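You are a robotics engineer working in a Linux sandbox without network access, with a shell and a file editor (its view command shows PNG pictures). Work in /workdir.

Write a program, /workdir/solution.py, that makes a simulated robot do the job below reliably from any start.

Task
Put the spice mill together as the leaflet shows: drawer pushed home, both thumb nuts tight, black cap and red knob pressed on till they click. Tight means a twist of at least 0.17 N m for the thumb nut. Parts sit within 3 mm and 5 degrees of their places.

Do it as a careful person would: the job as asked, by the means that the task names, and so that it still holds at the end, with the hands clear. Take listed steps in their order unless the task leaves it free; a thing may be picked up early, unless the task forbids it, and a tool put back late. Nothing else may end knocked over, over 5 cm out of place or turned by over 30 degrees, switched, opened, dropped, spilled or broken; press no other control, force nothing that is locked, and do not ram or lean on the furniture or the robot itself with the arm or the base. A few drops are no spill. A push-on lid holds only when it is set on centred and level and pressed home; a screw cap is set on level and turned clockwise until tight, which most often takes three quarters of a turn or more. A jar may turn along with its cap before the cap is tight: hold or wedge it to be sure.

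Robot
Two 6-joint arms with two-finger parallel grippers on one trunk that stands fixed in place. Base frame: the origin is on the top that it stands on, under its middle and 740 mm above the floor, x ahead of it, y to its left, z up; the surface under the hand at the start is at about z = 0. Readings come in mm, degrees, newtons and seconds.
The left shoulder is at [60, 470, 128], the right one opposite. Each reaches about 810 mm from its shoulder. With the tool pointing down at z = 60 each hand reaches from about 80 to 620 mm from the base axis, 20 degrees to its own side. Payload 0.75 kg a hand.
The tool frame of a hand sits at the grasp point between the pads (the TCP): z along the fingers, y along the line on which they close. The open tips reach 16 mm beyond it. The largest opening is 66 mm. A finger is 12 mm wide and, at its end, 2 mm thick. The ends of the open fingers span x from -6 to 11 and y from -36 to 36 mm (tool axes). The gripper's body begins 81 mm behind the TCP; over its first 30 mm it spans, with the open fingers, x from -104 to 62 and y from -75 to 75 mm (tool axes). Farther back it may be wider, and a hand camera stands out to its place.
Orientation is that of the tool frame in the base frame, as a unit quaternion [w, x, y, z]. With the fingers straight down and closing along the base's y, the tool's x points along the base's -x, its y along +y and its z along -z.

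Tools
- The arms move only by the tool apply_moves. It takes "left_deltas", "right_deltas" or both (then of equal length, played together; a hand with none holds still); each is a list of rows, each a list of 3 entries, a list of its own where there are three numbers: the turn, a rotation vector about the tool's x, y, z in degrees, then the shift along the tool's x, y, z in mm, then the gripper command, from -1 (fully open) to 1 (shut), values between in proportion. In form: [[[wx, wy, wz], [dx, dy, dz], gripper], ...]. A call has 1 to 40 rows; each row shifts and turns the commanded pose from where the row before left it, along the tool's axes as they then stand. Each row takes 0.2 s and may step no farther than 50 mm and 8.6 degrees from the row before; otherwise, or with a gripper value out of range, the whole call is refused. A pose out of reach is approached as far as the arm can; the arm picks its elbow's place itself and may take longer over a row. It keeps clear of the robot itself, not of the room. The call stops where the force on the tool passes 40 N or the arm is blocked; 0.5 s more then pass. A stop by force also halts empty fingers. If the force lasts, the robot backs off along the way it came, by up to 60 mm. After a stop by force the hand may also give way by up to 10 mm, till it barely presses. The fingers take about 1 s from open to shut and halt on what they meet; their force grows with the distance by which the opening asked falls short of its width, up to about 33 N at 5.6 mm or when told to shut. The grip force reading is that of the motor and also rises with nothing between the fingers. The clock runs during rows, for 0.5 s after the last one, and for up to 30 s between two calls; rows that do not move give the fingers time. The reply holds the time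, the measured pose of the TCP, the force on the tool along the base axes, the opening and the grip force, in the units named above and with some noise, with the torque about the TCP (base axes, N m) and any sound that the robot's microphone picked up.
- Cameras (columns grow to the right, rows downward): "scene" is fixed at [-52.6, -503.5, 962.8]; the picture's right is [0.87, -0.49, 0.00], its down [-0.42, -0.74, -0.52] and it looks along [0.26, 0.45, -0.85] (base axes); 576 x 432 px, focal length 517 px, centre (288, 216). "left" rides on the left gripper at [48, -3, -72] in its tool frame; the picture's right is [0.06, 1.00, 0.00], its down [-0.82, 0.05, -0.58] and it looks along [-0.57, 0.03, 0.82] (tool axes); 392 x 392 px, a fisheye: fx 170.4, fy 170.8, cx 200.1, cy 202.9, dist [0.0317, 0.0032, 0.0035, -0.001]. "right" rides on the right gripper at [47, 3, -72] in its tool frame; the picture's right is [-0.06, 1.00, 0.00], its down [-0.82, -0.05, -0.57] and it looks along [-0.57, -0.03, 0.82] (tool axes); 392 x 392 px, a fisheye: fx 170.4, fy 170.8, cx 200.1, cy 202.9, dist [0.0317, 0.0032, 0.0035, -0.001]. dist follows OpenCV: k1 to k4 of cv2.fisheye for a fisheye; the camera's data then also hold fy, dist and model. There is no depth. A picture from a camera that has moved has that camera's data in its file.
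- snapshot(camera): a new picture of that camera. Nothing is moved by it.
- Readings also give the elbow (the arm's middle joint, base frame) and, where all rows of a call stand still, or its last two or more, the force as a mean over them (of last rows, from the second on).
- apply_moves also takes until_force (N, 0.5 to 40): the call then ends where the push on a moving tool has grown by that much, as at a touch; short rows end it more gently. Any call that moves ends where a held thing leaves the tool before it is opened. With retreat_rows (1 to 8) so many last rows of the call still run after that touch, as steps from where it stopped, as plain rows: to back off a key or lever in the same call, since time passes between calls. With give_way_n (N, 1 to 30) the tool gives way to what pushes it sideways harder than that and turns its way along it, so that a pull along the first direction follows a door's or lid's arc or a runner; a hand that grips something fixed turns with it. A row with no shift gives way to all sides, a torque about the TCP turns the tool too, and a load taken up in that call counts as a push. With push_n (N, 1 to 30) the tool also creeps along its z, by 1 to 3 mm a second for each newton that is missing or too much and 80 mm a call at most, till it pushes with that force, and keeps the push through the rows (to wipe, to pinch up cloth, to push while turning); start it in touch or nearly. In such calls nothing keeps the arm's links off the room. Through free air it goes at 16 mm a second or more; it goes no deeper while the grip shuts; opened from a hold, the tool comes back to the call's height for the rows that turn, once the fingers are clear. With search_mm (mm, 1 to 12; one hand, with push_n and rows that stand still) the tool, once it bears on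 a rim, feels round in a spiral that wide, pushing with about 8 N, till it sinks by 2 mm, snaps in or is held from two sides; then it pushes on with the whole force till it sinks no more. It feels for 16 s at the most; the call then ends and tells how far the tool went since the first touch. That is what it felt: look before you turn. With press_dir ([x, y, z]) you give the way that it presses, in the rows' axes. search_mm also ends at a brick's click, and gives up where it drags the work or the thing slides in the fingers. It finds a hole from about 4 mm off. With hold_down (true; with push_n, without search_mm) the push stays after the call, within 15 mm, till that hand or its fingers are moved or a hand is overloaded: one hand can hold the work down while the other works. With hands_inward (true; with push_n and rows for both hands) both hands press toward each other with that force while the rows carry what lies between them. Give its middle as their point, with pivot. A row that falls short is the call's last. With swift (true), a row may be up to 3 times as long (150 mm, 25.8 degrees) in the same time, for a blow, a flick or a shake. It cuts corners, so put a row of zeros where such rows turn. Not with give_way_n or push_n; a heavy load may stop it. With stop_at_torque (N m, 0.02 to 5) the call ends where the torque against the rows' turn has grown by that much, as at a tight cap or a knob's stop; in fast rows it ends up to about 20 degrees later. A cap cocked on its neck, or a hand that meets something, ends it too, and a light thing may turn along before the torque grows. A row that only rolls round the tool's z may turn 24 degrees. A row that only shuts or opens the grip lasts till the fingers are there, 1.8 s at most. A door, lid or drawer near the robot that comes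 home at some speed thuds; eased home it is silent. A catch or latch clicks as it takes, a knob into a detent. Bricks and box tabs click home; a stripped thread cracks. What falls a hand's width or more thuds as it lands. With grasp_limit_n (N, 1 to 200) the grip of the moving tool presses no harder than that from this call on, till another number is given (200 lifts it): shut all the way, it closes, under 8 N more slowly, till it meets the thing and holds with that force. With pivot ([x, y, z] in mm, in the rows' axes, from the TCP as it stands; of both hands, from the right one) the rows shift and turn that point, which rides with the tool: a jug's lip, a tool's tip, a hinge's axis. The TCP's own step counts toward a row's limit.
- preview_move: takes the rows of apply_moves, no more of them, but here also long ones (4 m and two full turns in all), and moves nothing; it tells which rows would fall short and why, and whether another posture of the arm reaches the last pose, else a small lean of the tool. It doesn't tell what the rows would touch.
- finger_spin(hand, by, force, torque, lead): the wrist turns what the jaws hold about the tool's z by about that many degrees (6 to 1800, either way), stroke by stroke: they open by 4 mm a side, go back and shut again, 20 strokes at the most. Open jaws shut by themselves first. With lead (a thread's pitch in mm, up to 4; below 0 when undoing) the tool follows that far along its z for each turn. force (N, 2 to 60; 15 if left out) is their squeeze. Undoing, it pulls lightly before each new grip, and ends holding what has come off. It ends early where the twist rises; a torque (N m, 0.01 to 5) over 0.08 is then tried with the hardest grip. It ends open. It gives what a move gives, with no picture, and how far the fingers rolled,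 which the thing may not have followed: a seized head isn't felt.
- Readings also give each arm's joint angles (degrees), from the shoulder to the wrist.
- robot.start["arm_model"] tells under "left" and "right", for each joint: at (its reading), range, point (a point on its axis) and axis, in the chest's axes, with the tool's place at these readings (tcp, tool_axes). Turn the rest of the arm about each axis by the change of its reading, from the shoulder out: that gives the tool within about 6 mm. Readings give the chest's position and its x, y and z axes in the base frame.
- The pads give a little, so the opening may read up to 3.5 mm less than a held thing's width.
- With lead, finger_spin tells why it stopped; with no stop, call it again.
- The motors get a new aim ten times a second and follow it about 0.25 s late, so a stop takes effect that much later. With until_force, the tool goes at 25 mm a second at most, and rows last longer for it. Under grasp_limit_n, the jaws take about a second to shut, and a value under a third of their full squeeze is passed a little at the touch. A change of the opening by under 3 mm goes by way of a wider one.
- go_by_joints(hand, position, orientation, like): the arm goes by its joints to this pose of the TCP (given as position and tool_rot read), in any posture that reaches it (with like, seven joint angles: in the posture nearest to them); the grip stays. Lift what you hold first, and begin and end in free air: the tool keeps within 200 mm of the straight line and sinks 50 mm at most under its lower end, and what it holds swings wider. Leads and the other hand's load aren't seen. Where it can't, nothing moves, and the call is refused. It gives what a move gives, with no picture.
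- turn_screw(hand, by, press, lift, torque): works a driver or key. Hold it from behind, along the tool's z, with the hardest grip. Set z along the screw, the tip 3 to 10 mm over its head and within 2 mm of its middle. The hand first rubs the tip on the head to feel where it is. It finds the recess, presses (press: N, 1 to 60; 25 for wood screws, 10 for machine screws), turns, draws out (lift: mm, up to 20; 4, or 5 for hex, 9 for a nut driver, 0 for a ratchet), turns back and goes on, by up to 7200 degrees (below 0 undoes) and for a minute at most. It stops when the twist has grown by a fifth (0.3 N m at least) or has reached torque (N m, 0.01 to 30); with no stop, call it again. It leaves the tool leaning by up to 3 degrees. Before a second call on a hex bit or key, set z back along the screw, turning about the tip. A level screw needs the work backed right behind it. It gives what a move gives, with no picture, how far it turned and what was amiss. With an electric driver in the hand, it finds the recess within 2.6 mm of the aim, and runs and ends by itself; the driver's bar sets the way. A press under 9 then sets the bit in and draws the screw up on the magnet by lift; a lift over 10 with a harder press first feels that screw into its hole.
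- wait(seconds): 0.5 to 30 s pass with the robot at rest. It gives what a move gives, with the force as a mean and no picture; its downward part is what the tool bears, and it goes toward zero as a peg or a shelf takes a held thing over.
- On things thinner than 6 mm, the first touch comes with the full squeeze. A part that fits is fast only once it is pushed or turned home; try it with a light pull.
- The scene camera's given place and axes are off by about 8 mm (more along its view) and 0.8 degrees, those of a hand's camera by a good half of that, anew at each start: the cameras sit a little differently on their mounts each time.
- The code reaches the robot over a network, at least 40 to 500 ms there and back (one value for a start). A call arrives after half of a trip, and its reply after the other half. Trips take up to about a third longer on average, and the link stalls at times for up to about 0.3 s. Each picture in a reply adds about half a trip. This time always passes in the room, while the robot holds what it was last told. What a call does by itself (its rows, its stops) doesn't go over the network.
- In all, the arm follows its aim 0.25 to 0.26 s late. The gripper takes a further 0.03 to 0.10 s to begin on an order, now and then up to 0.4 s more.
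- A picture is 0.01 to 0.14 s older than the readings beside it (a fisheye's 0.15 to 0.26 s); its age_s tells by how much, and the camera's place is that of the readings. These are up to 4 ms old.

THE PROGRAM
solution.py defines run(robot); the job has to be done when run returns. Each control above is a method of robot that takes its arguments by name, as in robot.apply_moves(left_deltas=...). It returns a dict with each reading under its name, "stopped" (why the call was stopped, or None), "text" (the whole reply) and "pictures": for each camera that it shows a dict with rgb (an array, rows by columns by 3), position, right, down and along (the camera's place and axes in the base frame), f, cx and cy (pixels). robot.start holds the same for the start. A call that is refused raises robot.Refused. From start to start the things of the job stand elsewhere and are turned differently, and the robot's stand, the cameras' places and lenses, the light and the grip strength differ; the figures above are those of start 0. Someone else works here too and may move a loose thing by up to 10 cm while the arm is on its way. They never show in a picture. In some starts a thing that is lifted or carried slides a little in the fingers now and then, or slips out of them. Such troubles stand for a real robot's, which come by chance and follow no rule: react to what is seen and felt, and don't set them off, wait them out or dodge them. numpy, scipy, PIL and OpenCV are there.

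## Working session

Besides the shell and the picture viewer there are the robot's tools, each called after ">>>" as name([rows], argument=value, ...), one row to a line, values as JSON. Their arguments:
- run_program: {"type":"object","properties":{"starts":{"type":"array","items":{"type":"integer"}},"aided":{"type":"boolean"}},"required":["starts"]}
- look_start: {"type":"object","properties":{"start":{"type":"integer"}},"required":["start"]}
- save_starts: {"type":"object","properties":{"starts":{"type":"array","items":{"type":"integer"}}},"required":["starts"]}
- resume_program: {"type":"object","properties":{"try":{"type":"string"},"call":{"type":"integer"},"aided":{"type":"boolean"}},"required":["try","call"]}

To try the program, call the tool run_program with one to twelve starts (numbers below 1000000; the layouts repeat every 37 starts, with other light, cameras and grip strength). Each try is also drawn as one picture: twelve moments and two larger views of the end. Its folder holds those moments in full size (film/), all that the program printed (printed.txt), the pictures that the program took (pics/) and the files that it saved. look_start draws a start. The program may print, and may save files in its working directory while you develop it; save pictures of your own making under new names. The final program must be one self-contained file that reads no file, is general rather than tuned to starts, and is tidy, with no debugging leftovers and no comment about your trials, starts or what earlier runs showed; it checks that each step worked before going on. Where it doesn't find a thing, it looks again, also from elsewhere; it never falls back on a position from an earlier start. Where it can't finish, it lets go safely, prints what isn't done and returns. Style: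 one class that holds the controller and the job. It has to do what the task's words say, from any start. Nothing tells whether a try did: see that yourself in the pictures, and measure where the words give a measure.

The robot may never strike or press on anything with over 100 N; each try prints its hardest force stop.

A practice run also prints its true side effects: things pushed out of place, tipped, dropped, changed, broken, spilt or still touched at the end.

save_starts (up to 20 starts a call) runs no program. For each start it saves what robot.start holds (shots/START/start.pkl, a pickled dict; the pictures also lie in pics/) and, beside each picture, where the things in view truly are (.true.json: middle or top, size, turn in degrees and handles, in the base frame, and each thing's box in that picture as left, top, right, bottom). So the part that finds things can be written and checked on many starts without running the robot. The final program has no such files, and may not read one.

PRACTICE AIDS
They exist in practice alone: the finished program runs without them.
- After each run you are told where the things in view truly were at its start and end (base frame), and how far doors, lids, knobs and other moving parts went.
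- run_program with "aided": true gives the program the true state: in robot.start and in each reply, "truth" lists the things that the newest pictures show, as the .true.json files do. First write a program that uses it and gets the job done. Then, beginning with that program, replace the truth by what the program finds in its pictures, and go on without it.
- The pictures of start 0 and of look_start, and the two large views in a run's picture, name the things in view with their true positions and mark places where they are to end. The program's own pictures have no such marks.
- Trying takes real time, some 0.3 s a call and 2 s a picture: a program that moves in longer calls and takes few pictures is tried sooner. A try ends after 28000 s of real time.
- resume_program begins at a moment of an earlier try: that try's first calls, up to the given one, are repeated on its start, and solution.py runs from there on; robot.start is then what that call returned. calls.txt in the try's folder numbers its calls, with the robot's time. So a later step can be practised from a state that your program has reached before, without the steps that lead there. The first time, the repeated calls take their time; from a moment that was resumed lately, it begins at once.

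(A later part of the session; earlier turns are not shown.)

>>> run_program(starts=[0], aided=true)

```text
start 0: the program ran to its end; ended at 33 s after 40 calls; force stops 0; side effects: none; picture: runs/004_start0/film.png
truly, at the start (base frame, mm): spice mill body middle [285.0, 80.0, 74.0], turned -90.0 degrees; mill drawer middle [398.0, 452.0, 35.0], turned -89.0 degrees; ring burr middle [203.0, 471.0, 30.0], turned 139.0 degrees; burr spindle middle [365.0, 300.0, 67.0], turned -90.0 degrees; copper hopper middle [393.0, 205.0, 23.0], turned -131.0 degrees; mill bridge middle [305.0, 413.0, 29.0], turned -90.0 degrees; spacer collar middle [334.0, -34.0, 9.0], turned -78.0 degrees; mill crank middle [187.0, -205.0, 21.0], turned 46.0 degrees; thumb nut middle [148.0, 27.0, 7.0], turned -177.0 degrees; thumb nut middle [210.0, -335.0, 7.0], turned -109.0 degrees; spindle cap middle [381.0, -36.0, 8.0], turned -38.0 degrees; crank knob middle [415.0, -173.0, 18.0], turned -148.0 degrees; spice mill leaflet middle [557.0, 169.0, 133.0], turned -91.0 degrees; mill works board middle [290.0, 370.0, 12.0], turned -90.0 degrees; mill crank board middle [266.0, -180.0, 5.0], turned -98.0 degrees
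truly, at the end (base frame, mm): spice mill body middle [285.0, 80.0, 74.0], turned -90.0 degrees; mill drawer middle [398.0, 452.0, 35.0], turned -89.0 degrees; ring burr middle [203.0, 471.0, 30.0], turned 139.0 degrees; burr spindle middle [365.0, 300.0, 67.0], turned -90.0 degrees; copper hopper middle [393.0, 205.0, 23.0], turned -131.0 degrees; mill bridge middle [305.0, 413.0, 29.0], turned -90.0 degrees; spacer collar middle [334.0, -34.0, 9.0], turned -78.0 degrees; mill crank middle [187.0, -205.0, 21.0], turned 46.0 degrees; thumb nut middle [148.0, 27.0, 7.0], turned -177.0 degrees; thumb nut middle [210.0, -335.0, 7.0], turned -109.0 degrees; spindle cap middle [381.0, -36.0, 8.0], turned -38.0 degrees; crank knob middle [415.0, -173.0, 18.0], turned -148.0 degrees; spice mill leaflet middle [557.0, 169.0, 133.0], turned -91.0 degrees; mill works board middle [290.0, 370.0, 12.0], turned -90.0 degrees; mill crank board middle [266.0, -180.0, 5.0], turned -98.0 degrees
x+1 16.4 [395.1, -369.4, 235.3] [-0.004, -0.002, 1.0, -0.004] [0.7, -0.2, 1.0]
x+1 17.2 [394.5, -369.5, 233.9] [-0.006, -0.002, 1.0, -0.005] [4.8, 1.7, 3.9]
x+1 18.0 [394.4, -369.5, 233.8] [-0.006, -0.002, 1.0, -0.005] [5.4, 1.6, 3.3]
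x+1 18.8 [393.9, -369.5, 233.3] [-0.007, -0.002, 1.0, -0.005] [7.9, 2.4, 2.9]
x+1 19.6 [393.2, -369.8, 232.1] [-0.009, -0.002, 1.0, -0.006] [6.8, 1.5, 2.4]
x+1 20.3 [393.1, -369.9, 232.0] [-0.009, -0.002, 1.0, -0.006] [7.3, 2.6, 3.5]
z+1 21.1 [392.1, -370.1, 230.4] [-0.01, -0.002, 1.0, -0.006] [9.0, 2.1, 3.4]
z+1 21.9 [391.2, -370.3, 229.1] [-0.01, -0.002, 1.0, -0.006] [8.7, 2.9, 3.4]
z+1 22.7 [391.1, -370.3, 229.0] [-0.01, -0.002, 1.0, -0.006] [9.0, 2.6, 3.7]
z+1 23.5 [391.6, -370.2, 228.6] [-0.009, -0.002, 1.0, -0.006] [8.9, 2.4, 2.9]
z+1 24.3 [391.5, -370.0, 226.6] [-0.01, -0.002, 1.0, -0.006] [8.7, 2.0, 2.4]
z+1 25.1 [391.8, -369.9, 226.2] [-0.009, -0.002, 1.0, -0.006] [8.0, 2.5, 4.2]
== snap None ['right'] ['stopped', 'taken', 'truth']
taken
== prev None [] ['stopped', 'right hand would fall short', 'truth']
right hand would fall short: row 1 (row 1: the arm is stretched; short by 216.0 mm and 0.0 degrees; no clear posture reaches the last pose from here)
== wait None [] ['stopped', 't', 'left_position', 'left_tool_rot', 'left_wrist_force', 'left_mean force', 'left_wrist_torque', 'left_width', 'left_grasp_force', 'left_joint angles', 'left_elbow', 'right_position', 'right_tool_rot', 'right_wrist_force', 'right_mean force', 'right_wrist_torque', 'right_width', 'right_grasp_force', 'right_joint angles', 'right_elbow', 'chest position', 'chest axes', 'truth']
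t: 26.3
left_position: [301.6, 184.6, 241.7]
left_tool_rot: [-0.005, 0.002, 1.0, 0.005]
left_wrist_force: [0.4, -0.3, 1.0]
left_mean force: [0.65, -0.62, 0.06]
left_wrist_torque: [0.05, -0.01, 0.04]
left_width: 66.1
left_grasp_force: 0.0
left_joint angles: [49.7, 3.4, 0.0, 83.3, 0.1, 94.2, 49.5]
left_elbow: [110.7, 409.5, 421.9]
right_position: [391.6, -369.9, 226.2]
right_tool_rot: [-0.009, -0.002, 1.0, -0.006]
right_wrist_force: [6.6, 1.7, 3.2]
right_mean force: [7.51, 1.98, 3.08]
right_wrist_torque: [-0.07, 0.18, 0.03]
right_width: 65.9
right_grasp_force: 0.0
right_joint angles: [17.0, -1.7, 0.0, 92.4, -0.3, 90.5, 16.7]
right_elbow: [107.4, -454.7, 431.9]
chest position: [0.0, -0.1, 128.2]
chest axes: [[1.0, 0.0, 0.0], [0.0, 1.0, 0.0], [0.0, 0.0, 1.0]]
g -0.5 27.5 49.9 0.0
g 0 28.5 33.1 0.1
g 0.5 29.7 16.0 0.1
g 0.8 30.7 6.0 0.1
g 1 31.5 0.0 26.0
g -1 33.1 65.9 0.0
```

```bash
cd /workdir; ls -R runs/004_start0; head -c 6000 runs/004_start0/printed.txt | cut -c1-700; head -8 runs/004_start0/calls.txt
```

```text
runs/004_start0:
calls.txt
film
film.png
pics
printed.txt
solution.py

runs/004_start0/film:
00_0s.png
01_5s.png
02_5s.png
03_11s.png
04_16s.png
05_16s.png
06_22s.png
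07_22s.png
08_28s.png
09_33s.png
10_33s.png
11_33s.png

runs/004_start0/pics:
000_left.json
000_left.png
000_right.json
000_right.png
000_scene.json
000_scene.png
036_right.json
036_right.png
/workdir/runs/004_start0 ['.link', 'solution.py', 'printed.txt', 'pics'] 3.13.15 (main, Aug  5 2026, 12:25:43) [GCC 15.3.0] 2
['Refused', 'start']
[{'name': 'spice mill body', 'centre': [285.0, 80.0, 74.0], 'size': [140.0, 175.0, 148.0], 'yaw': -90.0, 'tilt': 0, 'foot_top_z': [0.0, 148.0]}, {'name': 'mill drawer', 'centre': [398.0, 452.0, 35.0], 'size': [59.0, 111.0, 36.0], 'yaw': -89.0, 'tilt': 0, 'foot_top_z': [17.0, 53.0]}, {'name': 'ring burr', 'centre': [203.0, 471.0, 30.0], 'size': [48.0, 48.0, 26.0], 'yaw': 139.0, 'tilt': 0, 'foot_top_z': [17.0, 43.0]}, {'name': 'burr spindle', 'centre': [365.0, 300.0, 67.0], 'size': [26.0, 26.0, 121.0], 'yaw': -90.0, 'tilt': 0, 'foot_top_z': [6.0, 127.0]}, {'name': 'copper hopper', 'centre': [393.0, 205.0, 23.0], 'size': [58.0, 58.0, 46.0], 'yaw': -131.0, 'tilt': 0, 'foot_top_z': [0.0, 46.0]}, 
== zero None [] ['stopped', 't', 'left_position', 'left_tool_rot', 'left_wrist_force', 'left_mean force', 'left_wrist_torque', 'left_width', 'left_grasp_force', 'left_joint angles', 'left_elbow', 'right_position', 'right_tool_rot', 'right_wrist_force', 'right_mean force', 'right_wrist_torque', 'right_width', 'right_grasp_force', 'right_joint angles', 'right_elbow', "right joints allow a turn about the tool's z of", 'chest position', 'chest axes', 'truth']
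t: 0.8
left_position: [301.9, 184.4, 242.0]
left_tool_rot: [-0.004, 0.002, 1.0, 0.005]
left_wrist_force: [2.1, -1.6, 2.4]
left_mean force: [1.1, -1.64, 1.59]
left_wrist_torque: [0.13, 0.06, -0.03]
left_width: 66.1
left_grasp_force: 0.0
left_joint angles: [49.8, 3.5, 0.0, 83.1, 0.0, 94.3, 49.5]
left_elbow: [110.7, 409.5, 421.9]
right_position: [395.9, -470.0, 234.7]
right_tool_rot: [-0.007, -0.002, 1.0, -0.002]
right_wrist_force: [1.6, 0.4, 1.7]
right_mean force: [1.31, 0.08, 1.19]
right_wrist_torque: [0.05, 0.21, 0.01]
right_width: 65.9
right_grasp_force: 0.1
right_joint angles: [0.1, -3.9, 0.0, 93.4, -0.2, 91.4, -0.2]
right_elbow: [98.2, -469.4, 431.8]
right joints allow a turn about the tool's z of: [170.0, -170.0]
chest position: [0.0, -0.1, 128.2]
chest axes: [[1.0, 0.0, 0.0], [0.0, 1.0, 0.0], [0.0, 0.0, 1.0]]
1.6 [395.9, -470.0, 234.6] [-0.007, -0.002, 1.0, -0.002]
2.4 [395.9, -470.0, 234.6] [-0.007, -0.002, 1.0, -0.002]
3.1 [395.9, -470.0, 234.6] [-0.007, -0.002, 1.0, -0.002]
y+100 4.5 [394.4, -370.7, 234.4] [-0.004, -0.003, 1.0, -0.004]
5.3 [394.7, -370.6, 234.5] [-0.004, -0.003, 1.0, -0.004]
6.1 [394.8, -370.6, 234.6] [-0.004, -0.003, 1.0, -0.004]
y+1 6.9 [394.7, -369.9, 234.6] [-0.004, -0.002, 1.0, -0.004] [-5.5, -2.3, -2.7]
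y+1 7.7 [394.5, -369.2, 234.6] [-0.004, -0.002, 1.0, -0.004] [-5.0, -1.9, -3.2]
y+1 8.5 [394.4, -368.5, 234.8] [-0.004, -0.002, 1.0, -0.004] [-6.3, -3.2, -2.8]
y+1 9.3 [394.2, -367.9, 234.8] [-0.004, -0.002, 1.0, -0.004] [-6.1, -2.1, -3.6]
y+1 10.0 [394.2, -367.2, 234.9] [-0.004, -0.002, 1.0, -0.004] [-6.1, -2.6, -3.8]
y+1 10.8 [393.8, -366.5, 234.9] [-0.004, -0.002, 1.0, -0.004] [-6.3, -2.4, -4.2]
y-1 11.6 [393.9, -366.4, 234.9] [-0.004, -0.002, 1.0, -0.004] [-5.3, -1.9, -3.5]
y-1 12.4 [394.0, -366.4, 235.0] [-0.004, -0.002, 1.0, -0.004] [-3.2, -1.5, -2.9]
y-1 13.2 [394.2, -367.0, 235.1] [-0.004, -0.003, 1.0, -0.004] [-3.6, -0.6, -1.5]
y-1 14.0 [394.2, -367.0, 235.1] [-0.004, -0.003, 1.0, -0.004] [-3.5, -0.7, -1.7]
y-1 14.8 [394.8, -368.1, 235.0] [-0.004, -0.003, 1.0, -0.004] [-1.1, -0.1, -0.5]
y-1 15.6 [395.2, -369.4, 235.3] [-0.004, -0.002, 1.0, -0.004] [-1.6, 1.2, -1.2]
x+1 16.4 [395.1, -369.4, 235.3] [-0.004, -0.002, 1.0, -0.004] [0.7, -0.2, 1.0]
x+1 17.2 [394.5, -369.5, 233.9] [-0.006, -0.002, 1.0, -0.005] [4.8, 1.7, 3.9]
x+1 18.0 [394.4, -369.5, 233.8] [-0.006, -0.002, 1.0, -0.005] [5.4, 1.6, 3.3]
x+1 18.8 [393.9, -369.5, 233.3] [-0.007, -0.002, 1.0, -0.005] [7.9, 2.4, 2.9]
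x+1 19.6 [393.2, -369.8, 232.1] [-0.009, -0.002, 1.0, -0.006] [6.8, 1.5, 2.4]
x+1 20.3 [393.1, -369.9, 232.0] [-0.009, -0.002, 1.0, -0.006] [7.3, 2.6, 3.5]
z+1 21.1 [392.1, -370.1, 230.4] [-0.01, -0.002, 1.0, -0.006] [9.0, 2.1, 3.4]
z+1 21.9 [391.2, -370.3, 229.1] [-0.01, -0.002, 1.0, -0.006] [8.7, 2.9, 3.4]
z+1 22.7 [391.1, -370.3, 229.0] [-0.01, -0.002, 1.0, -0.006] [9.0, 2.6, 3.7]
z+1 23.5 [391.6, -370.2, 228.6] [-0.009, -0.002, 1.0, -0.006] [8.9, 2.4, 2.9]
z+1 24.3 [391.5, -370.0, 226.6] [-0.01, -0.002, 1.0, -0.006] [8.7, 2.0, 2.4]
z+1 25.1 [391.8, -369.9, 226.2] [-0.009, -0.002, 1.0, -0.006] [8.0, 2.5, 4.2]
== snap None ['right'] ['stopped', 'taken', 'truth']
taken
== prev None [] ['stopped', 'right hand would fall short', 'truth']
right hand would fall short: row 1 (row 1: the arm is stretched; short by 216.0 mm and 0.0 degrees
1 0.8 s apply_moves
2 1.6 s apply_moves
3 2.4 s apply_moves
4 3.1 s apply_moves
5 4.5 s apply_moves
6 5.3 s apply_moves
7 6.1 s apply_moves
8 6.9 s apply_moves
```

```bash
cd /workdir; mkdir -p src; cat > src/x_base.py <<'E'
import numpy as np, pickle, time, cv2
from scipy.spatial.transform import Rotation as Rot
def rv(v): return Rot.from_rotvec(np.radians(v)).as_matrix()
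def unrv(R): return np.degrees(Rot.from_matrix(R).as_rotvec())
def Rz(a): return rv([0,0,a])
DOWN=np.diag([-1.,1,-1])
def tool(yaw=0,pitch=0,roll=0):
    # pitch>0: fingers lean forward (along heading)
    return Rz(yaw)@rv([0,-pitch,0])@rv([roll,0,0])@DOWN
def quat(q): return Rot.from_quat([q[1],q[2],q[3],q[0]]).as_matrix()
SH={'left':np.array([60,470,128.]),'right':np.array([60,-470,128.])}
class X:
    def __init__(s,robot):
        s.robot=robot; s.r=robot.start; s.log=[]; s.truth=robot.start.get('truth')
        s.cmd={h:[np.array(s.r[h+'_position']),DOWN.copy()] for h in SH}
        s.g={h:-1. for h in SH}
    def pose(s,h): return np.array(s.r[h+'_position']),quat(s.r[h+'_tool_rot'])
    def rows(s,h,p,R,step=40,ang=8):
        p0,R0=s.cmd[h]; w=unrv(R0.T@R)
        n=max(1,int(np.ceil(max(np.linalg.norm(p-p0)/step,np.linalg.norm(w)/ang))))
        out=[];Rk=R0
        for k in range(n):
            out.append([list(w/n),list(Rk.T@(p-p0)/n),s.g[h]]); Rk=Rk@rv(w/n)
        return out
    def go(s,h,p,R=None,step=40,ang=8,settle=1,**kw):
        p=np.array(p,float); R=s.cmd[h][1] if R is None else R
        rows=s.rows(h,p,R,step,ang)+[[[0,0,0],[0,0,0],s.g[h]]]*settle
        while rows:
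            s.r=s.robot.apply_moves(**{h+'_deltas':[[[float(a) for a in r[0]],[float(a) for a in r[1]],float(r[2])] for r in rows[:40]]},**kw); rows=rows[40:]
            if s.r['stopped']: break
        s.cmd[h]=[p,R]
        pm,Rm=s.pose(h)
        print('go',h,p.round(1),'err',(pm-p).round(1),unrv(Rm@R.T).round(1),'F',s.r[h+'_wrist_force'],'q',s.r[h+'_joint angles'],s.r['stopped'] or '')
        if s.r['stopped'] or np.linalg.norm(pm-p)>20:
            print(s.extra()); s.cmd[h]=[pm,Rm]
        return s.r
    def extra(s):
        return {k:v for k,v in s.r.items() if not (k.startswith(('left_','right_','chest')) or k in('text','pictures','truth') or 'joints allow' in k)}
    def grip(s,h,w,**kw):
        s.g[h]=float(np.clip(1-w/33,-1,1))
        s.r=s.robot.apply_moves(**{h+'_deltas':[[[0,0,0],[0,0,0],s.g[h]]]},**kw)
        print('grip',h,w,s.r[h+'_width'],s.r[h+'_grasp_force'],s.extra())
    def snap(s,h,tag=''):
        r=s.robot.snapshot(camera=h); p=r['pictures'][h]
        s.log.append(dict(cam=h,tag=tag,pic=p,truth=r.get('truth'),read={k:v for k,v in s.r.items() if k not in('pictures','truth')},cmd={a:[b[0].copy(),b[1].copy()] for a,b in s.cmd.items()}))
        if r.get('truth'): s.truth=r['truth']
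        return p
    def save(s):
        pickle.dump(dict(log=s.log,start={k:v for k,v in s.robot.start.items()}),open('log.pkl','wb'))
    def thing(s,name,i=0):
        return [t for t in s.robot.start['truth'] if t['name']==name][i]
    def view(s,h,target,dist,yaw,pitch,tag=''):
        # put the target on the camera ray that passes 18 degrees above the fingers
        R=tool(yaw,pitch); a=np.radians(17)
        d=np.array([-np.sin(a),0,np.cos(a)])
        p=np.array(target,float)-R@(np.array([48,0,-72.])+dist*d)
        s.go(h,p,R,settle=2); s.snap(h,tag)
E
cat > src/x1.py <<'E'
def run(robot):
    x=X(robot)
    try:
        L='left';Rr='right'
        # leaflet
        for y in (290,200,110):
            x.go(L,[420,y,235],tool(0,25),settle=2); x.snap(L,'leaf')
        for y in (110,200,290):
            x.go(L,[420,y,165],tool(0,22),settle=2); x.snap(L,'leaf')
        x.go(L,[330,250,230],tool(0,0))
        m=[310,80,80]
        for yaw,pitch,d in ((0,0,190),(-45,0,190),(-90,0,190),(-135,0,190),(-45,-20,200),(45,0,190),(0,20,190)):
            x.view(L,m,d,yaw,pitch,'mill')
        x.go(L,[200,130,220],tool(0,25))
        x.go(L,[190,90,90],tool(0,35),settle=2); x.snap(L,'millfront')
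        x.go(L,[200,80,60],tool(0,35),settle=2); x.snap(L,'millfront')
        x.go(L,[190,120,220],tool(0,0))
        for name,views in (('copper hopper',((0,0),(-60,20))),('mill bridge',((0,0),(-60,10),(0,30))),('ring burr',((0,0),(-80,0),(60,20))),('mill drawer',((0,0),(0,30),(-70,10)))):
            c=np.array(x.thing(name)['centre'])
            for yaw,pitch in views:
                p=x.cmd[L][0]; x.go(L,[p[0],p[1],210])
                x.go(L,[c[0],c[1],210],tool(yaw,0))
                x.view(L,c,135,yaw,pitch,name)
        p=x.cmd[L][0]; x.go(L,[p[0],p[1],210]); x.go(L,[280,300,210],tool(0,0))
        x.go(L,[300,300,120],tool(0,30),settle=2); x.snap(L,'spindle')
        x.go(L,[325,300,70],tool(0,40),settle=2); x.snap(L,'spindle')
        x.go(L,[280,300,210],tool(0,10))
        x.go(L,[365,300,155],tool(0,10),settle=2); x.snap(L,'spindle')
        x.go(L,[300,400,240],tool(0,0))
        x.go(Rr,[300,-300,200],tool(0,0))
        for name,i,views in (('thumb nut',1,((0,0),(0,35))),('mill crank',0,((0,0),(46,20),(120,20))),('crank knob',0,((0,0),(30,35))),('spindle cap',0,((45,0),(45,35))),('spacer collar',0,((45,0),(45,35)))):
            c=np.array(x.thing(name,i)['centre'])
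            for yaw,pitch in views:
                p=x.cmd[Rr][0]; x.go(Rr,[p[0],p[1],130])
                x.go(Rr,[c[0],c[1]-50,130],tool(yaw,0))
                x.view(Rr,c,125,yaw,pitch,name)
    finally:
        x.save()
E
cat src/x_base.py src/x1.py > solution.py
```

```text
(no output)
```

>>> run_program(starts=[0], aided=true)

```text
start 0: the program ran to its end; ended at 168 s after 132 calls; force stops 0; side effects: none; picture: runs/005_start0/film.png
truly, at the start (base frame, mm): spice mill body middle [285.0, 80.0, 74.0], turned -90.0 degrees; mill drawer middle [398.0, 452.0, 35.0], turned -89.0 degrees; ring burr middle [203.0, 471.0, 30.0], turned 139.0 degrees; burr spindle middle [365.0, 300.0, 67.0], turned -90.0 degrees; copper hopper middle [393.0, 205.0, 23.0], turned -131.0 degrees; mill bridge middle [305.0, 413.0, 29.0], turned -90.0 degrees; spacer collar middle [334.0, -34.0, 9.0], turned -78.0 degrees; mill crank middle [187.0, -205.0, 21.0], turned 46.0 degrees; thumb nut middle [148.0, 27.0, 7.0], turned -177.0 degrees; thumb nut middle [210.0, -335.0, 7.0], turned -109.0 degrees; spindle cap middle [381.0, -36.0, 8.0], turned -38.0 degrees; crank knob middle [415.0, -173.0, 18.0], turned -148.0 degrees; spice mill leaflet middle [557.0, 169.0, 133.0], turned -91.0 degrees; mill works board middle [290.0, 370.0, 12.0], turned -90.0 degrees; mill crank board middle [266.0, -180.0, 5.0], turned -98.0 degrees
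truly, at the end (base frame, mm): spice mill body middle [285.0, 80.0, 74.0], turned -90.0 degrees; mill drawer middle [398.0, 452.0, 35.0], turned -89.0 degrees; ring burr middle [203.0, 471.0, 30.0], turned 139.0 degrees; burr spindle middle [365.0, 300.0, 67.0], turned -90.0 degrees; copper hopper middle [393.0, 205.0, 23.0], turned -131.0 degrees; mill bridge middle [305.0, 413.0, 29.0], turned -90.0 degrees; spacer collar middle [334.0, -34.0, 9.0], turned -78.0 degrees; mill crank middle [187.0, -205.0, 21.0], turned 46.0 degrees; thumb nut middle [148.0, 27.0, 7.0], turned -177.0 degrees; spindle cap middle [381.0, -36.0, 8.0], turned -38.0 degrees; crank knob middle [415.0, -173.0, 18.0], turned -148.0 degrees; mill crank board middle [266.0, -180.0, 5.0], turned -98.0 degrees; mill works board middle [290.0, 370.0, 12.0], turned -90.0 degrees; spice mill leaflet middle [557.0, 169.0, 133.0], turned -91.0 degrees; shipping label middle [195.0, 670.0, 75.0], turned -90.0 degrees; label feeder middle [221.0, 670.0, 38.0], turned -90.0 degrees
rr [ 1.  -5.2  9.9] [-0.4  2.2  0.5] F [0.5, 0.9, 3.5] q [48.9, -8.8, 0.0, 132.8, 25.4, 53.9, -85.9] 
go right [ 189.7 -209.8  130. ] err [ 1.4 -7.   0.9] [-1.5  3.7  0.6] F [0.5, 1.7, -4.9] q [48.2, -13.0, 0.0, 125.9, 22.8, 66.1, -80.9] 
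go right [ 415. -223.  130.] err [ 1.3 -4.3 -6.1] [-0.3  3.4  0.5] F [-7.3, -5.8, -2.1] q [33.5, 18.2, 0.0, 85.5, 1.6, 79.4, 32.7] 
go right [ 426.5 -173.    65.5] err [-2.7 -7.5 -6. ] [-0.9  3.6  0.5] F [-7.6, -5.9, 0.9] q [37.9, 28.5, 0.0, 81.8, 1.6, 73.1, 36.9] 
go right [ 426.5 -173.   130. ] err [ -0.1  -4.7 -19.9] [-1.6  4.7  0.6] F [0.6, 0.7, -4.9] q [37.9, 27.3, 0.0, 73.9, 1.6, 83.5, 37.0] 
{'stopped': None, 't': 145.7}
go right [ 415. -223.  130.] err [2.  1.2 4.4] [ 0.4 -0.6 -0.5] F [8.9, 7.1, 0.5] q [34.8, 16.0, 0.0, 86.7, 0.0, 76.6, 5.3] 
go right [ 399.5 -181.9   63.5] err [ 5.1 -0.1  7.9] [ 0.2 -0.9 -0.5] F [5.3, 4.2, -1.4] q [43.7, 7.5, 0.0, 120.4, -26.9, 19.1, 37.0] 
go right [ 399.5 -181.9  130. ] err [ 1.  -2.3  1.2] [ 0.  -0.5 -0.4] F [0.3, 0.8, -5.7] q [43.8, 0.6, 0.0, 115.8, -16.9, 30.1, 26.2] 
go right [381. -86. 130.] err [ 3.7 -1.6 12.2] [ 0.7 -1.8 -0.6] F [-7.5, -9.3, -3.4] q [50.1, 28.8, 0.0, 65.1, -1.0, 84.5, 5.7] 
go right [389.1 -27.9  55.5] err [ 5.4 -1.  13.8] [ 0.4 -1.6 -0.2] F [-8.9, -10.0, -0.1] q [53.2, 43.9, 0.0, 52.5, -1.0, 82.4, 8.5] 
go right [389.1 -27.9 130. ] err [ 4.6 -1.3 12.5] [ 0.6 -1.7 -0.4] F [-10.1, -13.0, -5.0] q [53.3, 43.7, 0.0, 38.9, -1.0, 95.9, 8.5] 
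go right [381. -86. 130.] err [4.4 0.8 0.8] [-0.3 -1.1 -0.6] F [9.8, 12.8, 0.9] q [50.2, 30.5, 0.0, 64.5, -1.0, 84.6, 5.8] 
go right [368.4 -48.6  53.5] err [ 6.8 -0.2  4.8] [-0.3 -1.2 -0.8] F [5.5, 8.8, -2.1] q [56.1, 20.9, 0.0, 102.8, -20.3, 22.7, 27.8] 
go right [368.4 -48.6 130. ] err [ 3.3 -2.4 -1.5] [-0.7 -0.8 -0.2] F [1.8, 1.3, -5.8] q [56.2, 14.3, 0.0, 97.7, -13.1, 34.4, 19.7] 
go right [334. -84. 130.] err [ 1.3 -0.6 11.5] [ 0.9 -1.9 -0.1] F [-7.1, -8.9, -3.3] q [54.9, 22.6, 0.0, 75.2, -1.0, 80.4, 10.1] 
go right [342.1 -25.9  56.5] err [ 4.9 -1.8 12.6] [ 0.2 -1.4  0.2] F [-6.8, -12.4, 0.1] q [57.4, 37.6, 0.0, 64.1, -1.0, 77.5, 12.4] 
go right [342.1 -25.9 130. ] err [ 3.6 -1.8 -4.3] [-0.9 -0.6 -0.2] F [1.2, 1.8, -4.7] q [57.5, 37.0, 0.0, 54.1, -1.0, 89.3, 12.7] 
go right [334. -84. 130.] err [3.5 0.6 1.3] [-0.4 -0.9 -0.3] F [7.9, 11.9, 1.6] q [54.7, 24.5, 0.0, 74.1, -1.0, 81.1, 10.2] 
go right [321.4 -46.6  54.5] err [6.8 1.2 6.9] [ 0.3 -1.8 -0.5] F [3.9, 6.9, -2.2] q [62.1, 17.1, 0.0, 108.6, -30.6, 22.4, 42.5]
```

```bash
cd /workdir; cut -c1-170 runs/005_start0/printed.txt | head -75; cat > mont.py <<'E'
import sys,pickle,cv2,numpy as np
def load(run):
    import glob
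    f=glob.glob(f'/workdir/runs/{int(run):03d}_*/log.pkl')[0]
    return pickle.load(open(f,'rb'))
def mont(ims,cols,out='v/a.png'):
    h=max(i.shape[0] for i in ims); w=max(i.shape[1] for i in ims)
    ims=[cv2.copyMakeBorder(i,0,h-i.shape[0],0,w-i.shape[1],cv2.BORDER_CONSTANT) for i in ims]
    while len(ims)%cols: ims.append(np.zeros_like(ims[0]))
    cv2.imwrite('/workdir/'+out,np.vstack([np.hstack(ims[i:i+cols]) for i in range(0,len(ims),cols)]))
if __name__=='__main__':
    d=load(sys.argv[1]); idx=eval(sys.argv[2]); sc=float(sys.argv[3]); cols=int(sys.argv[4])
    crop=eval(sys.argv[5]) if len(sys.argv)>5 else None
    ims=[]
    for i in idx:
        im=d['log'][i]['pic']['rgb'][:,:,::-1]
        if crop: im=im[crop[1]:crop[3],crop[0]:crop[2]]
        im=cv2.resize(im,None,fx=sc,fy=sc,interpolation=cv2.INTER_CUBIC)
        cv2.putText(im,f"{i} {d['log'][i]['tag']}",(3,14),0,0.5,(0,255,255),1); ims.append(im)
    mont(ims,cols)
E
python3 mont.py 5 "range(6)" 1.5 3
```

```text
go left [420. 290. 235.] err [-0.2 -2.  -3.4] [ 0.4  1.3 -0.1] F [7.5, -4.5, 2.2] q [33.3, -4.7, 0.0, 98.1, -14.1, 67.3, 36.2] 
go left [420. 200. 235.] err [-2.6  1.  -1.7] [ 0.4  0.8 -0.3] F [-6.0, 6.1, -3.9] q [44.4, 5.1, 0.0, 86.1, -17.7, 72.1, 47.0] 
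go left [420. 110. 235.] err [-1.7  0.8 -2.5] [ 0.7  0.7 -0.3] F [-6.6, 8.7, -4.6] q [52.5, 19.2, 0.0, 66.4, -19.6, 80.0, 53.0] 
go left [420. 110. 165.] err [-0.6 -1.1  3.9] [ 0.3  0.3 -0.3] F [1.3, -2.0, 3.1] q [51.7, 20.8, 0.0, 75.4, -18.0, 70.9, 55.4] 
go left [420. 200. 165.] err [ 0.8 -0.7 -6.5] [ 1.1  1.3 -0.1] F [7.0, -8.3, 0.9] q [43.4, 9.3, 0.0, 94.1, -16.7, 63.0, 48.9] 
go left [420. 290. 165.] err [-0.3 -0.7 -4. ] [ 0.7  1.2 -0.2] F [7.9, -5.6, 2.2] q [32.4, -1.2, 0.0, 106.9, -13.6, 57.6, 37.6] 
go left [330. 250. 230.] err [-0.4  1.4 -1.7] [ 0.7  0.6 -0.2] F [-3.4, 3.4, -3.6] q [39.2, -1.8, 0.0, 92.2, -0.2, 90.5, 38.9] 
go left [302.4  80.  189.7] err [-1.   2.1 -0.6] [ 0.7  0.2 -0.3] F [-6.0, 9.3, -4.6] q [58.1, 20.2, 0.0, 69.8, -0.1, 90.7, 57.8] 
go left [304.7  85.3 189.7] err [-1.9 -1.8 -2.3] [ 0.7  0.3 -0.2] F [1.5, -5.6, 2.0] q [57.9, 20.3, 0.0, 70.1, -0.1, 90.6, 12.7] 
go left [310.   87.6 189.7] err [-2.1 -1.1 -2.3] [ 0.8  0.5 -0.1] F [0.2, 0.2, 1.0] q [57.2, 20.3, 0.0, 70.1, -0.1, 90.6, -32.9] 
go left [315.3  85.3 189.7] err [-2.3  1.  -0.9] [ 0.7  0.4 -0.2] F [-5.8, 8.1, -3.2] q [56.7, 20.8, 0.0, 69.0, -0.1, 91.0, -78.6] 
go left [331.9  58.1 195.7] err [-5.  6. -2.] [ -4.3   0.2 -18.9] F [-4.1, 6.2, -1.9] q [56.5, 46.6, 0.0, 25.1, 0.6, 125.2, -7.6] 
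go left [304.7  74.7 189.7] err [  3.2  13.4 -11.9] [ -3.4   1.1 -19. ] F [7.9, -10.8, 2.0] q [55.6, 18.1, 0.0, 75.3, 3.2, 84.9, 81.4] 
go left [265.4  80.  180.5] err [ 6.7 25.3 -9.4] [ -3.4   0.9 -18.4] F [3.7, -8.3, 0.7] q [65.5, 2.6, 0.0, 100.1, -13.6, 61.9, 52.5] 
{'stopped': None, 't': 29.4}
go left [200. 130. 220.] err [-1.9  3.9 -5.4] [ 0.5 -0.2 -0.5] F [1.1, -0.9, -5.4] q [81.0, -3.1, 0.0, 100.0, -25.3, 80.2, 84.1] 
go left [190.  90.  90.] err [ 1.  -1.3  7.1] [-1.4 -0.6 -0.1] F [0.4, -1.1, 3.7] q [87.7, 11.4, 0.0, 108.7, -40.4, 63.5, 107.9] 
go left [200.  80.  60.] err [-0.5  0.2  5.6] [-0.9 -0.6 -0.4] F [-0.8, 3.4, 2.3] q [86.5, 16.2, 0.0, 108.6, -42.2, 59.5, 110.0] 
go left [190. 120. 220.] err [-2.5  1.5 -4.5] [ 0.7 -0.3 -0.3] F [0.1, -2.3, -3.7] q [70.2, 2.6, 0.0, 89.3, -0.5, 88.7, 69.9] 
go left [190. 120. 210.] err [-2.   0.1  0. ] [-0.2 -0.3 -0.3] F [2.6, -7.7, 2.9] q [70.1, 2.4, 0.0, 90.6, -0.3, 86.7, 69.7] 
go left [393. 205. 210.] err [-2.1  2.8  3.2] [-1.  -0.2 -0.1] F [-7.9, 5.6, -3.6] q [38.1, 11.8, 0.0, 77.6, 0.7, 89.9, 37.9] 
go left [401.5 205.   80.1] err [-0.4 -3.2  7.5] [-1.3 -0.5 -0.3] F [1.7, -1.2, 2.7] q [37.8, 18.1, 0.0, 92.9, 0.8, 67.8, 37.1] 
go left [401.5 205.  210. ] err [-1.7  0.  -7. ] [-0.3  1.  -0.3] F [0.3, 0.1, -4.2] q [37.6, 14.6, 0.0, 75.6, 0.8, 90.5, 37.1] 
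go left [393. 205. 210.] err [ 0.7 -0.1 -2.5] [-0.5  0.5 -0.3] F [9.5, -7.7, 4.1] q [38.1, 13.2, 0.0, 76.7, 0.7, 90.2, -22.1] 
go left [387.2 215.   79.6] err [-0.5 -2.7  1.7] [-0.5  0.1 -0.6] F [5.5, -4.3, -0.3] q [33.8, 6.6, 0.0, 113.5, 13.9, 42.5, -35.7] 
go left [387.2 215.  210. ] err [-3.1 -0.3 -5.4] [-0.3  1.  -0.6] F [0.5, -0.9, -4.7] q [33.6, -0.9, 0.0, 97.9, 10.6, 66.1, -29.8] 
go left [305. 413. 210.] err [ 2.7 -0.8 -1.9] [-1.4 -0.2 -0.6] F [6.2, -1.7, 1.8] q [12.1, -20.0, 0.0, 114.3, 1.3, 85.3, 11.4] 
go left [313.5 413.   86.1] err [ 1.8 -2.5  3.2] [-1.3 -0.7 -0.2] F [1.1, 0.5, 3.6] q [12.2, -11.9, 0.0, 130.8, 1.3, 60.2, 11.4] 
go left [313.5 413.  210. ] err [-1.9  0.3 -5.3] [-1.3  0.6 -0.3] F [0.5, -1.0, -4.3] q [11.7, -18.6, 0.0, 113.8, 1.3, 85.3, 11.1] 
go left [305. 413. 210.] err [ 1.4  0.7 -1.2] [-1.4 -0.3 -0. ] F [5.8, -1.1, 2.5] q [11.8, -20.3, 0.0, 114.4, 1.3, 85.4, -48.4] 
go left [304.2 414.3  86.7] err [ 0.9 -2.4  2.2] [-1.3 -0.8 -0.3] F [-0.4, -0.7, 2.1] q [6.0, -17.8, 0.0, 137.1, 11.4, 54.5, -60.5] 
go left [304.2 414.3 210. ] err [-1.6 -0.2 -6. ] [-1.3  0.7 -0.4] F [1.2, -0.6, -4.0] q [5.3, -24.5, 0.0, 119.4, 9.8, 80.0, -56.4] 
go left [305. 413. 210.] err [-2.4  1.3 -2.8] [-1.7 -0.1 -0.5] F [-5.6, 1.8, -3.9] q [11.7, -21.0, 0.0, 115.3, 1.6, 85.3, 11.0] 
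go left [283.8 413.   82.7] err [ 1.  -1.   0.5] [-1.4 -0.1  0.2] F [4.3, -1.7, 0.3] q [23.5, -34.8, 0.0, 155.3, -19.7, 32.6, 38.1] 
go left [283.8 413.  210. ] err [-1.9  1.2 -5.8] [-1.1  0.3 -0.2] F [0.2, -0.5, -5.5] q [22.9, -44.2, 0.0, 135.5, -11.6, 61.2, 26.1] 
go left [203. 471. 210.] err [-2.2  0.8 -5.6] [-1.4 -0.1 -0.2] F [-2.9, -0.8, -4.0] q [-2.7, -42.5, 0.0, 129.7, 1.4, 92.8, -2.9] 
go left [211.5 471.   87.1] err [ 1.3 -1.6 -0.3] [-1.4 -0.6 -0.2] F [1.2, 0.0, 3.9] q [-1.6, -35.0, 0.0, 148.9, 1.5, 65.6, -2.5] 
go left [211.5 471.  210. ] err [-2.   0.9 -5.8] [-1.5  0.3 -0.2] F [0.5, 0.4, -4.8] q [-2.8, -40.4, 0.0, 128.7, 1.5, 92.1, -3.0] 
go left [203. 471. 210.] err [ 1.1  1.2 -1.5] [-1.6 -0.8  0.1] F [4.9, 1.0, 2.7] q [-3.0, -42.3, 0.0, 128.8, 1.5, 92.8, -82.9] 
go left [204.5 462.6  87.1] err [ 1.  -1.5  5.2] [-1.6 -0.9 -0.2] F [0.5, 0.8, 4.2] q [1.4, -37.8, 0.0, 149.2, 1.6, 67.7, -79.4] 
go left [204.5 462.6 210. ] err [-1.8  0.7 -1.3] [-1.6 -0.1 -0.3] F [-0.1, 0.2, -4.0] q [0.5, -42.1, 0.0, 128.7, 1.5, 93.3, -79.7] 
go left [203. 471. 210.] err [-1.3  1.2 -0.5] [-1.5 -0.1 -0.3] F [2.2, 0.3, -2.2] q [-3.0, -42.2, 0.0, 128.6, 1.6, 93.7, 56.8] 
go left [197.2 461.   86.6] err [ 1.7  0.1 18.7] [-4.2  0.4 -0. ] F [1.0, -0.1, 3.9] q [27.1, -44.5, 0.0, 151.3, -17.0, 71.5, 92.5] 
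go left [197.2 461.  210. ] err [ 1.8  8.9 14.3] [-3.6  0.6 -0.5] F [-3.1, 1.5, -5.4] q [23.9, -47.5, 0.0, 129.6, -16.4, 94.4, 81.9] 
go left [398. 452. 210.] err [ 0.4  7.  12. ] [-3.8  1.3  0. ] F [-7.2, -0.6, -4.9] q [-0.3, -3.2, 0.0, 95.0, 3.8, 89.4, -0.6] 
go left [406.5 452.   92.1] err [ 3.6  0.6 17.5] [-3.8  0.6  0.1] F [1.4, 0.3, 4.6] q [0.7, 3.0, 0.0, 109.6, 4.1, 68.0, -0.8] 
go left [406.5 452.  210. ] err [3.7 6.  6.8] [-4.1  2.2 -0.2] F [0.1, 0.0, -4.7] q [-0.4, -0.2, 0.0, 92.6, 4.1, 89.9, -0.8] 
go left [398. 452. 210.] err [ 6.2  6.9 10.9] [-3.8  1.6 -0.2] F [8.6, 0.7, 3.1] q [-0.4, -1.8, 0.0, 93.6, 3.8, 89.9, -0.8] 
go left [376.8 452.   88.7] err [ 1.3 -0.4 13. ] [-3.7  1.6 -0.3] F [6.1, -0.2, 1.1] q [1.8, -17.5, 0.0, 138.6, 4.9, 30.6, -1.1] 
go left [376.8 452.  210. ] err [2.2 6.1 7.5] [-3.8  2.1 -0.3] F [1.1, -0.7, -4.6] q [-0.1, -25.0, 0.0, 121.0, 4.4, 56.2, -1.0] 
go left [398. 452. 210.] err [ 1.4  7.5 12.6] [-3.9  1.4  0.1] F [-7.0, 0.6, -3.9] q [-0.5, -2.9, 0.0, 94.6, 3.9, 89.7, -70.5] 
go left [397.5 453.4  92.7] err [ 1.9 -0.  17.9] [-3.3  0.9 -0.6] F [2.0, 1.3, 3.8] q [-4.7, -0.2, 0.0, 114.5, 14.2, 65.0, -81.1] 
go left [397.5 453.4 210. ] err [2.1 5.9 6. ] [-4.2  2.2 -0.4] F [1.0, -0.6, -5.1] q [-6.1, -4.0, 0.0, 98.1, 13.6, 86.3, -77.2] 
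go left [280. 300. 210.] err [ 2.7  7.9 21.4] [-3.1  1.3 -0.3] F [-0.8, 0.0, -4.1] q [33.6, -16.3, 0.0, 106.6, 3.4, 89.1, 33.1] 
{'stopped': None, 't': 103.2}
go left [300. 300. 120.] err [ 3.1 -0.7  7.6] [-0.5 -0.4  0.5] F [0.4, 0.3, 4.2] q [50.2, -20.4, 0.0, 136.1, -31.3, 48.1, 68.5] 
go left [325. 300.  70.] err [ 3.2 -1.6  8.3] [-0.5 -0.6  0.2] F [0.7, -0.5, 3.6] q [51.0, -11.3, 0.0, 144.1, -61.1, 35.0, 99.5] 
go left [280. 300. 210.] err [-1.4  0.7 -0.1] [ 0.2 -0.3  0.1] F [-1.0, 1.1, -5.1] q [42.9, -20.5, 0.0, 115.0, -7.3, 78.2, 44.0] 
go left [365. 300. 155.] err [-3.2  2.2  2.8] [0.1 0.1 0.2] F [-6.2, 3.6, -1.8] q [32.2, -6.3, 0.0, 111.3, -5.8, 66.8, 34.3] 
go left [300. 400. 240.] err [-0.8 -0.7 -1.4] [-0.2  0.6  0.2] F [0.7, -1.0, -4.1] q [16.2, -20.4, 0.0, 108.7, 0.3, 92.2, 16.5] 
go right [ 300. -300.  200.] err [ 1.3 -1.4  0.4] [-0.9  0.5  0.3] F [4.4, 2.3, 2.4] q [35.2, -11.3, 0.0, 107.8, -0.4, 84.5, 34.9] 
go right [ 300. -300.  130.] err [-0.5 -3.1  4.8] [-0.5 -0.1  0.3] F [0.0, 0.1, 3.8] q [35.1, -9.5, 0.0, 118.8, -0.4, 71.0, 35.0] 
go right [ 210. -385.  130.] err [ 0.1 -0.4  3. ] [-0.5  0.1  0.3] F [4.6, 3.4, 0.6] q [29.8, -33.5, 0.0, 138.7, -0.4, 75.3, 29.6] 
go right [ 221.5 -335.    54.5] err [ 0.2 -2.4  5.7] [-0.5 -0.2  0.3] F [1.1, 0.0, 3.4] q [39.7, -18.1, 0.0, 143.0, -0.5, 55.2, 39.7] 
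go right [ 221.5 -335.   130. ] err [-2.4 -4.  -2.3] [-1.3  0.7  0.2] F [-0.3, 0.1, -5.5] q [39.9, -25.0, 0.0, 134.0, -0.5, 72.4, 39.7] 
go right [ 210. -385.  130.] err [0.5 0.2 2.7] [-0.5  0.1  0.2] F [5.0, 3.3, 1.0] q [30.0, -33.3, 0.0, 138.6, -0.4, 75.2, 29.8] 
go right [ 192.1 -335.    52.5] err [ 2.  -5.4 10. ] [-0.2  2.8 -0.2] F [0.6, -0.6, 3.6] q [78.0, -30.9, 0.0, 158.9, -40.8, 52.8, 103.7] 
go right [ 192.1 -335.   130. ] err [ 4.8 -7.4  3.9] [-1.3  2.8  0.3] F [0.8, 1.8, -5.8] q [76.7, -40.9, 0.0, 148.5, -33.9, 69.1, 87.5] 
go right [ 187. -255.  130.] err [ 3.  -8.   6.1] [-0.7  2.9  0.2] F [-3.9, -4.6, -2.4] q [56.2, -17.3, 0.0, 126.1, 2.1, 73.4, 55.3] 
go right [ 198.5 -205.    68.5] err [-1.  -9.4  5.3] [-1.   3.1  0.1] F [-2.0, -5.8, -0.8] q [60.2, -3.1, 0.0, 124.8, 2.5, 60.8, 58.7] 
go right [ 198.5 -205.   130. ] err [ 1.4 -7.3 -1.2] [-1.6  3.7  0.3] F [0.5, 1.0, -5.0] q [59.9, -6.8, 0.0, 117.3, 2.5, 72.9, 58.7] 
go right [ 187. -255.  130.] err [ 4.7 -3.4  5.7] [-0.7  2.9  0.2] F [4.0, 5.5, -0.3] q [56.4, -16.2, 0.0, 125.2, 2.2, 73.4, 9.5] 
go right [ 183.2 -209.    69.6] err [ 2.6 -5.1  9.2] [-0.2  2.7 -0. ] F [-0.1, 0.0, 3.8] q [67.2, -16.1, 0.0, 139.3, -7.6, 39.7, 26.7] 
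go right [ 183.2 -209.   130. ] err [ 2.8 -7.3  0.8] [-1.4  3.   0.1] F [0.2, 0.4, -6.0] q [67.0, -21.2, 0.0, 132.1, -6.1, 53.0, 24.0] 
go right [ 187. -255.  130.] err [ 2.2 -6.5  5.6] [-0.4  2.9  0.4] F [-2.3, -3.7, -1.9] q [56.4, -17.2, 0.0, 126.1, 2.2, 73.2, -64.7] 
```

View /workdir/v/a.png

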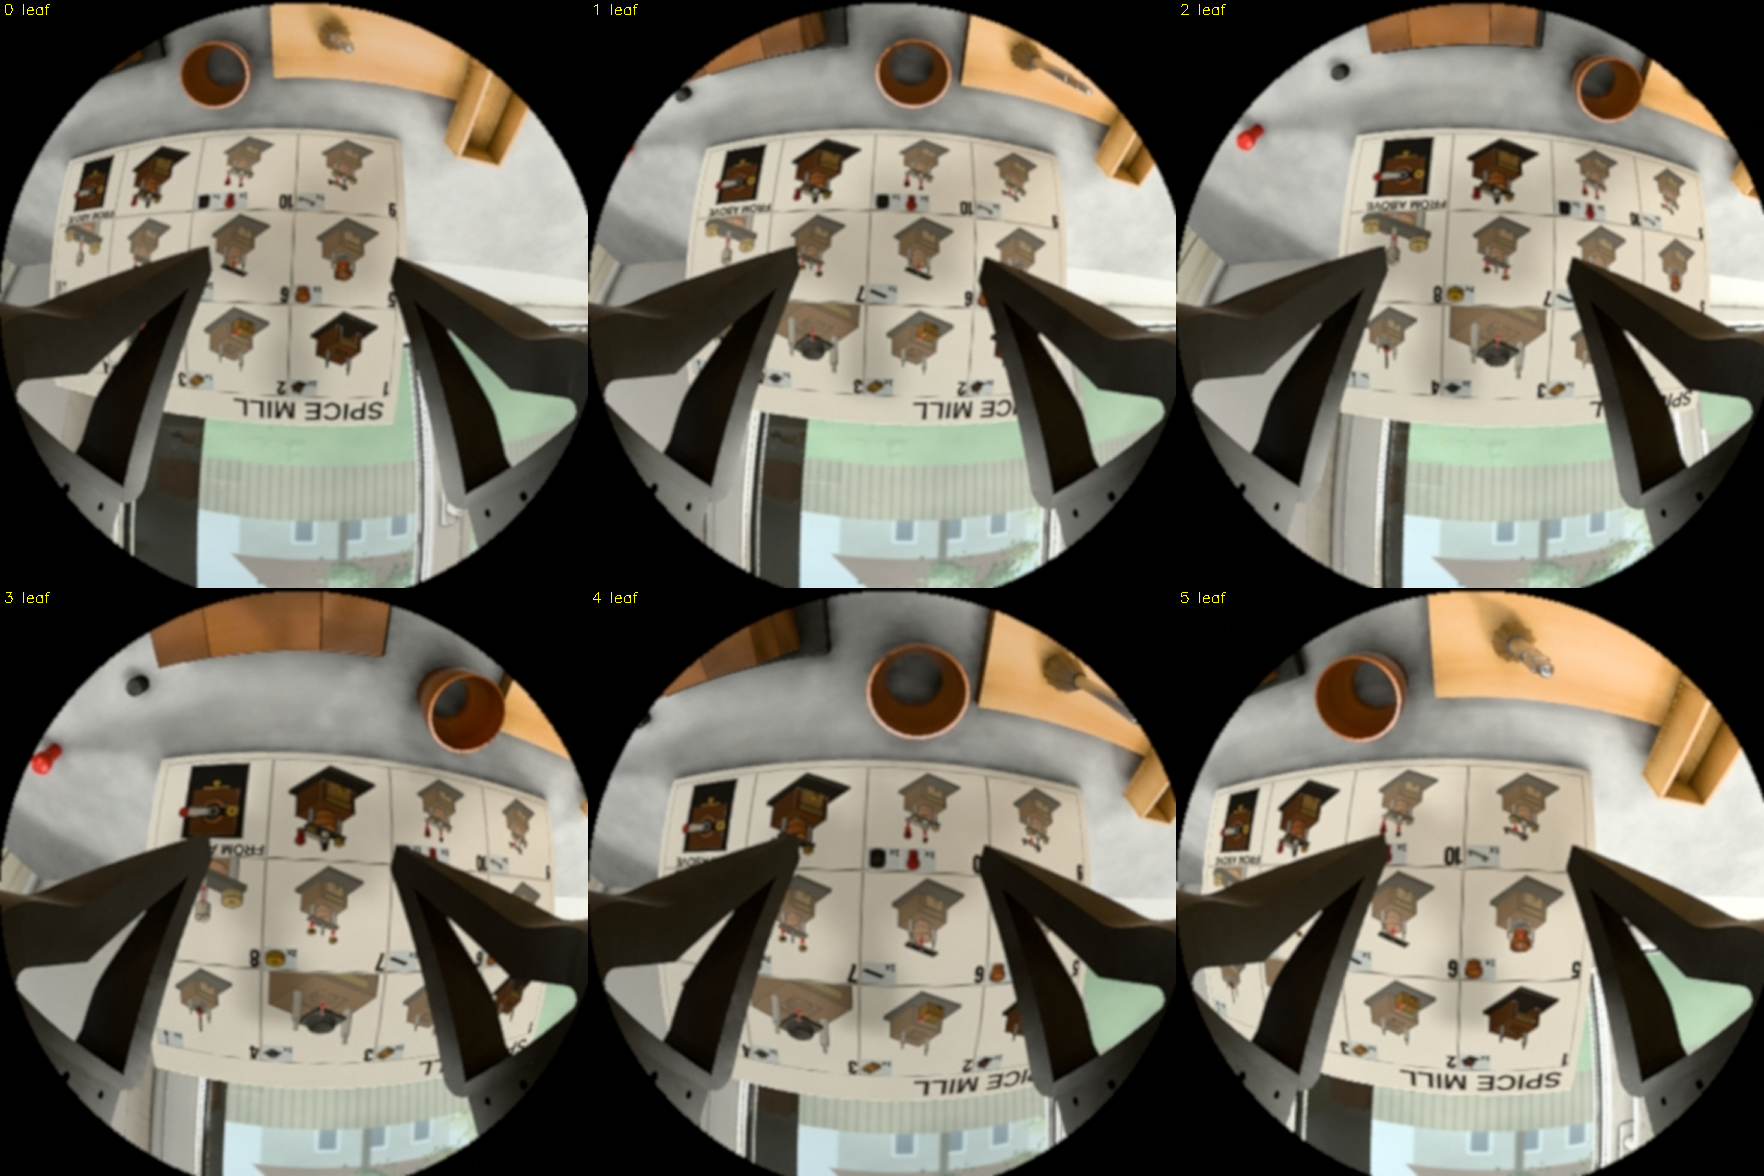

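```bash
cd /workdir; python3 mont.py 5 "[6,8,9,12,13,14]" 2 3 "(50,0,350,260)"
```

```text
(no output)
```

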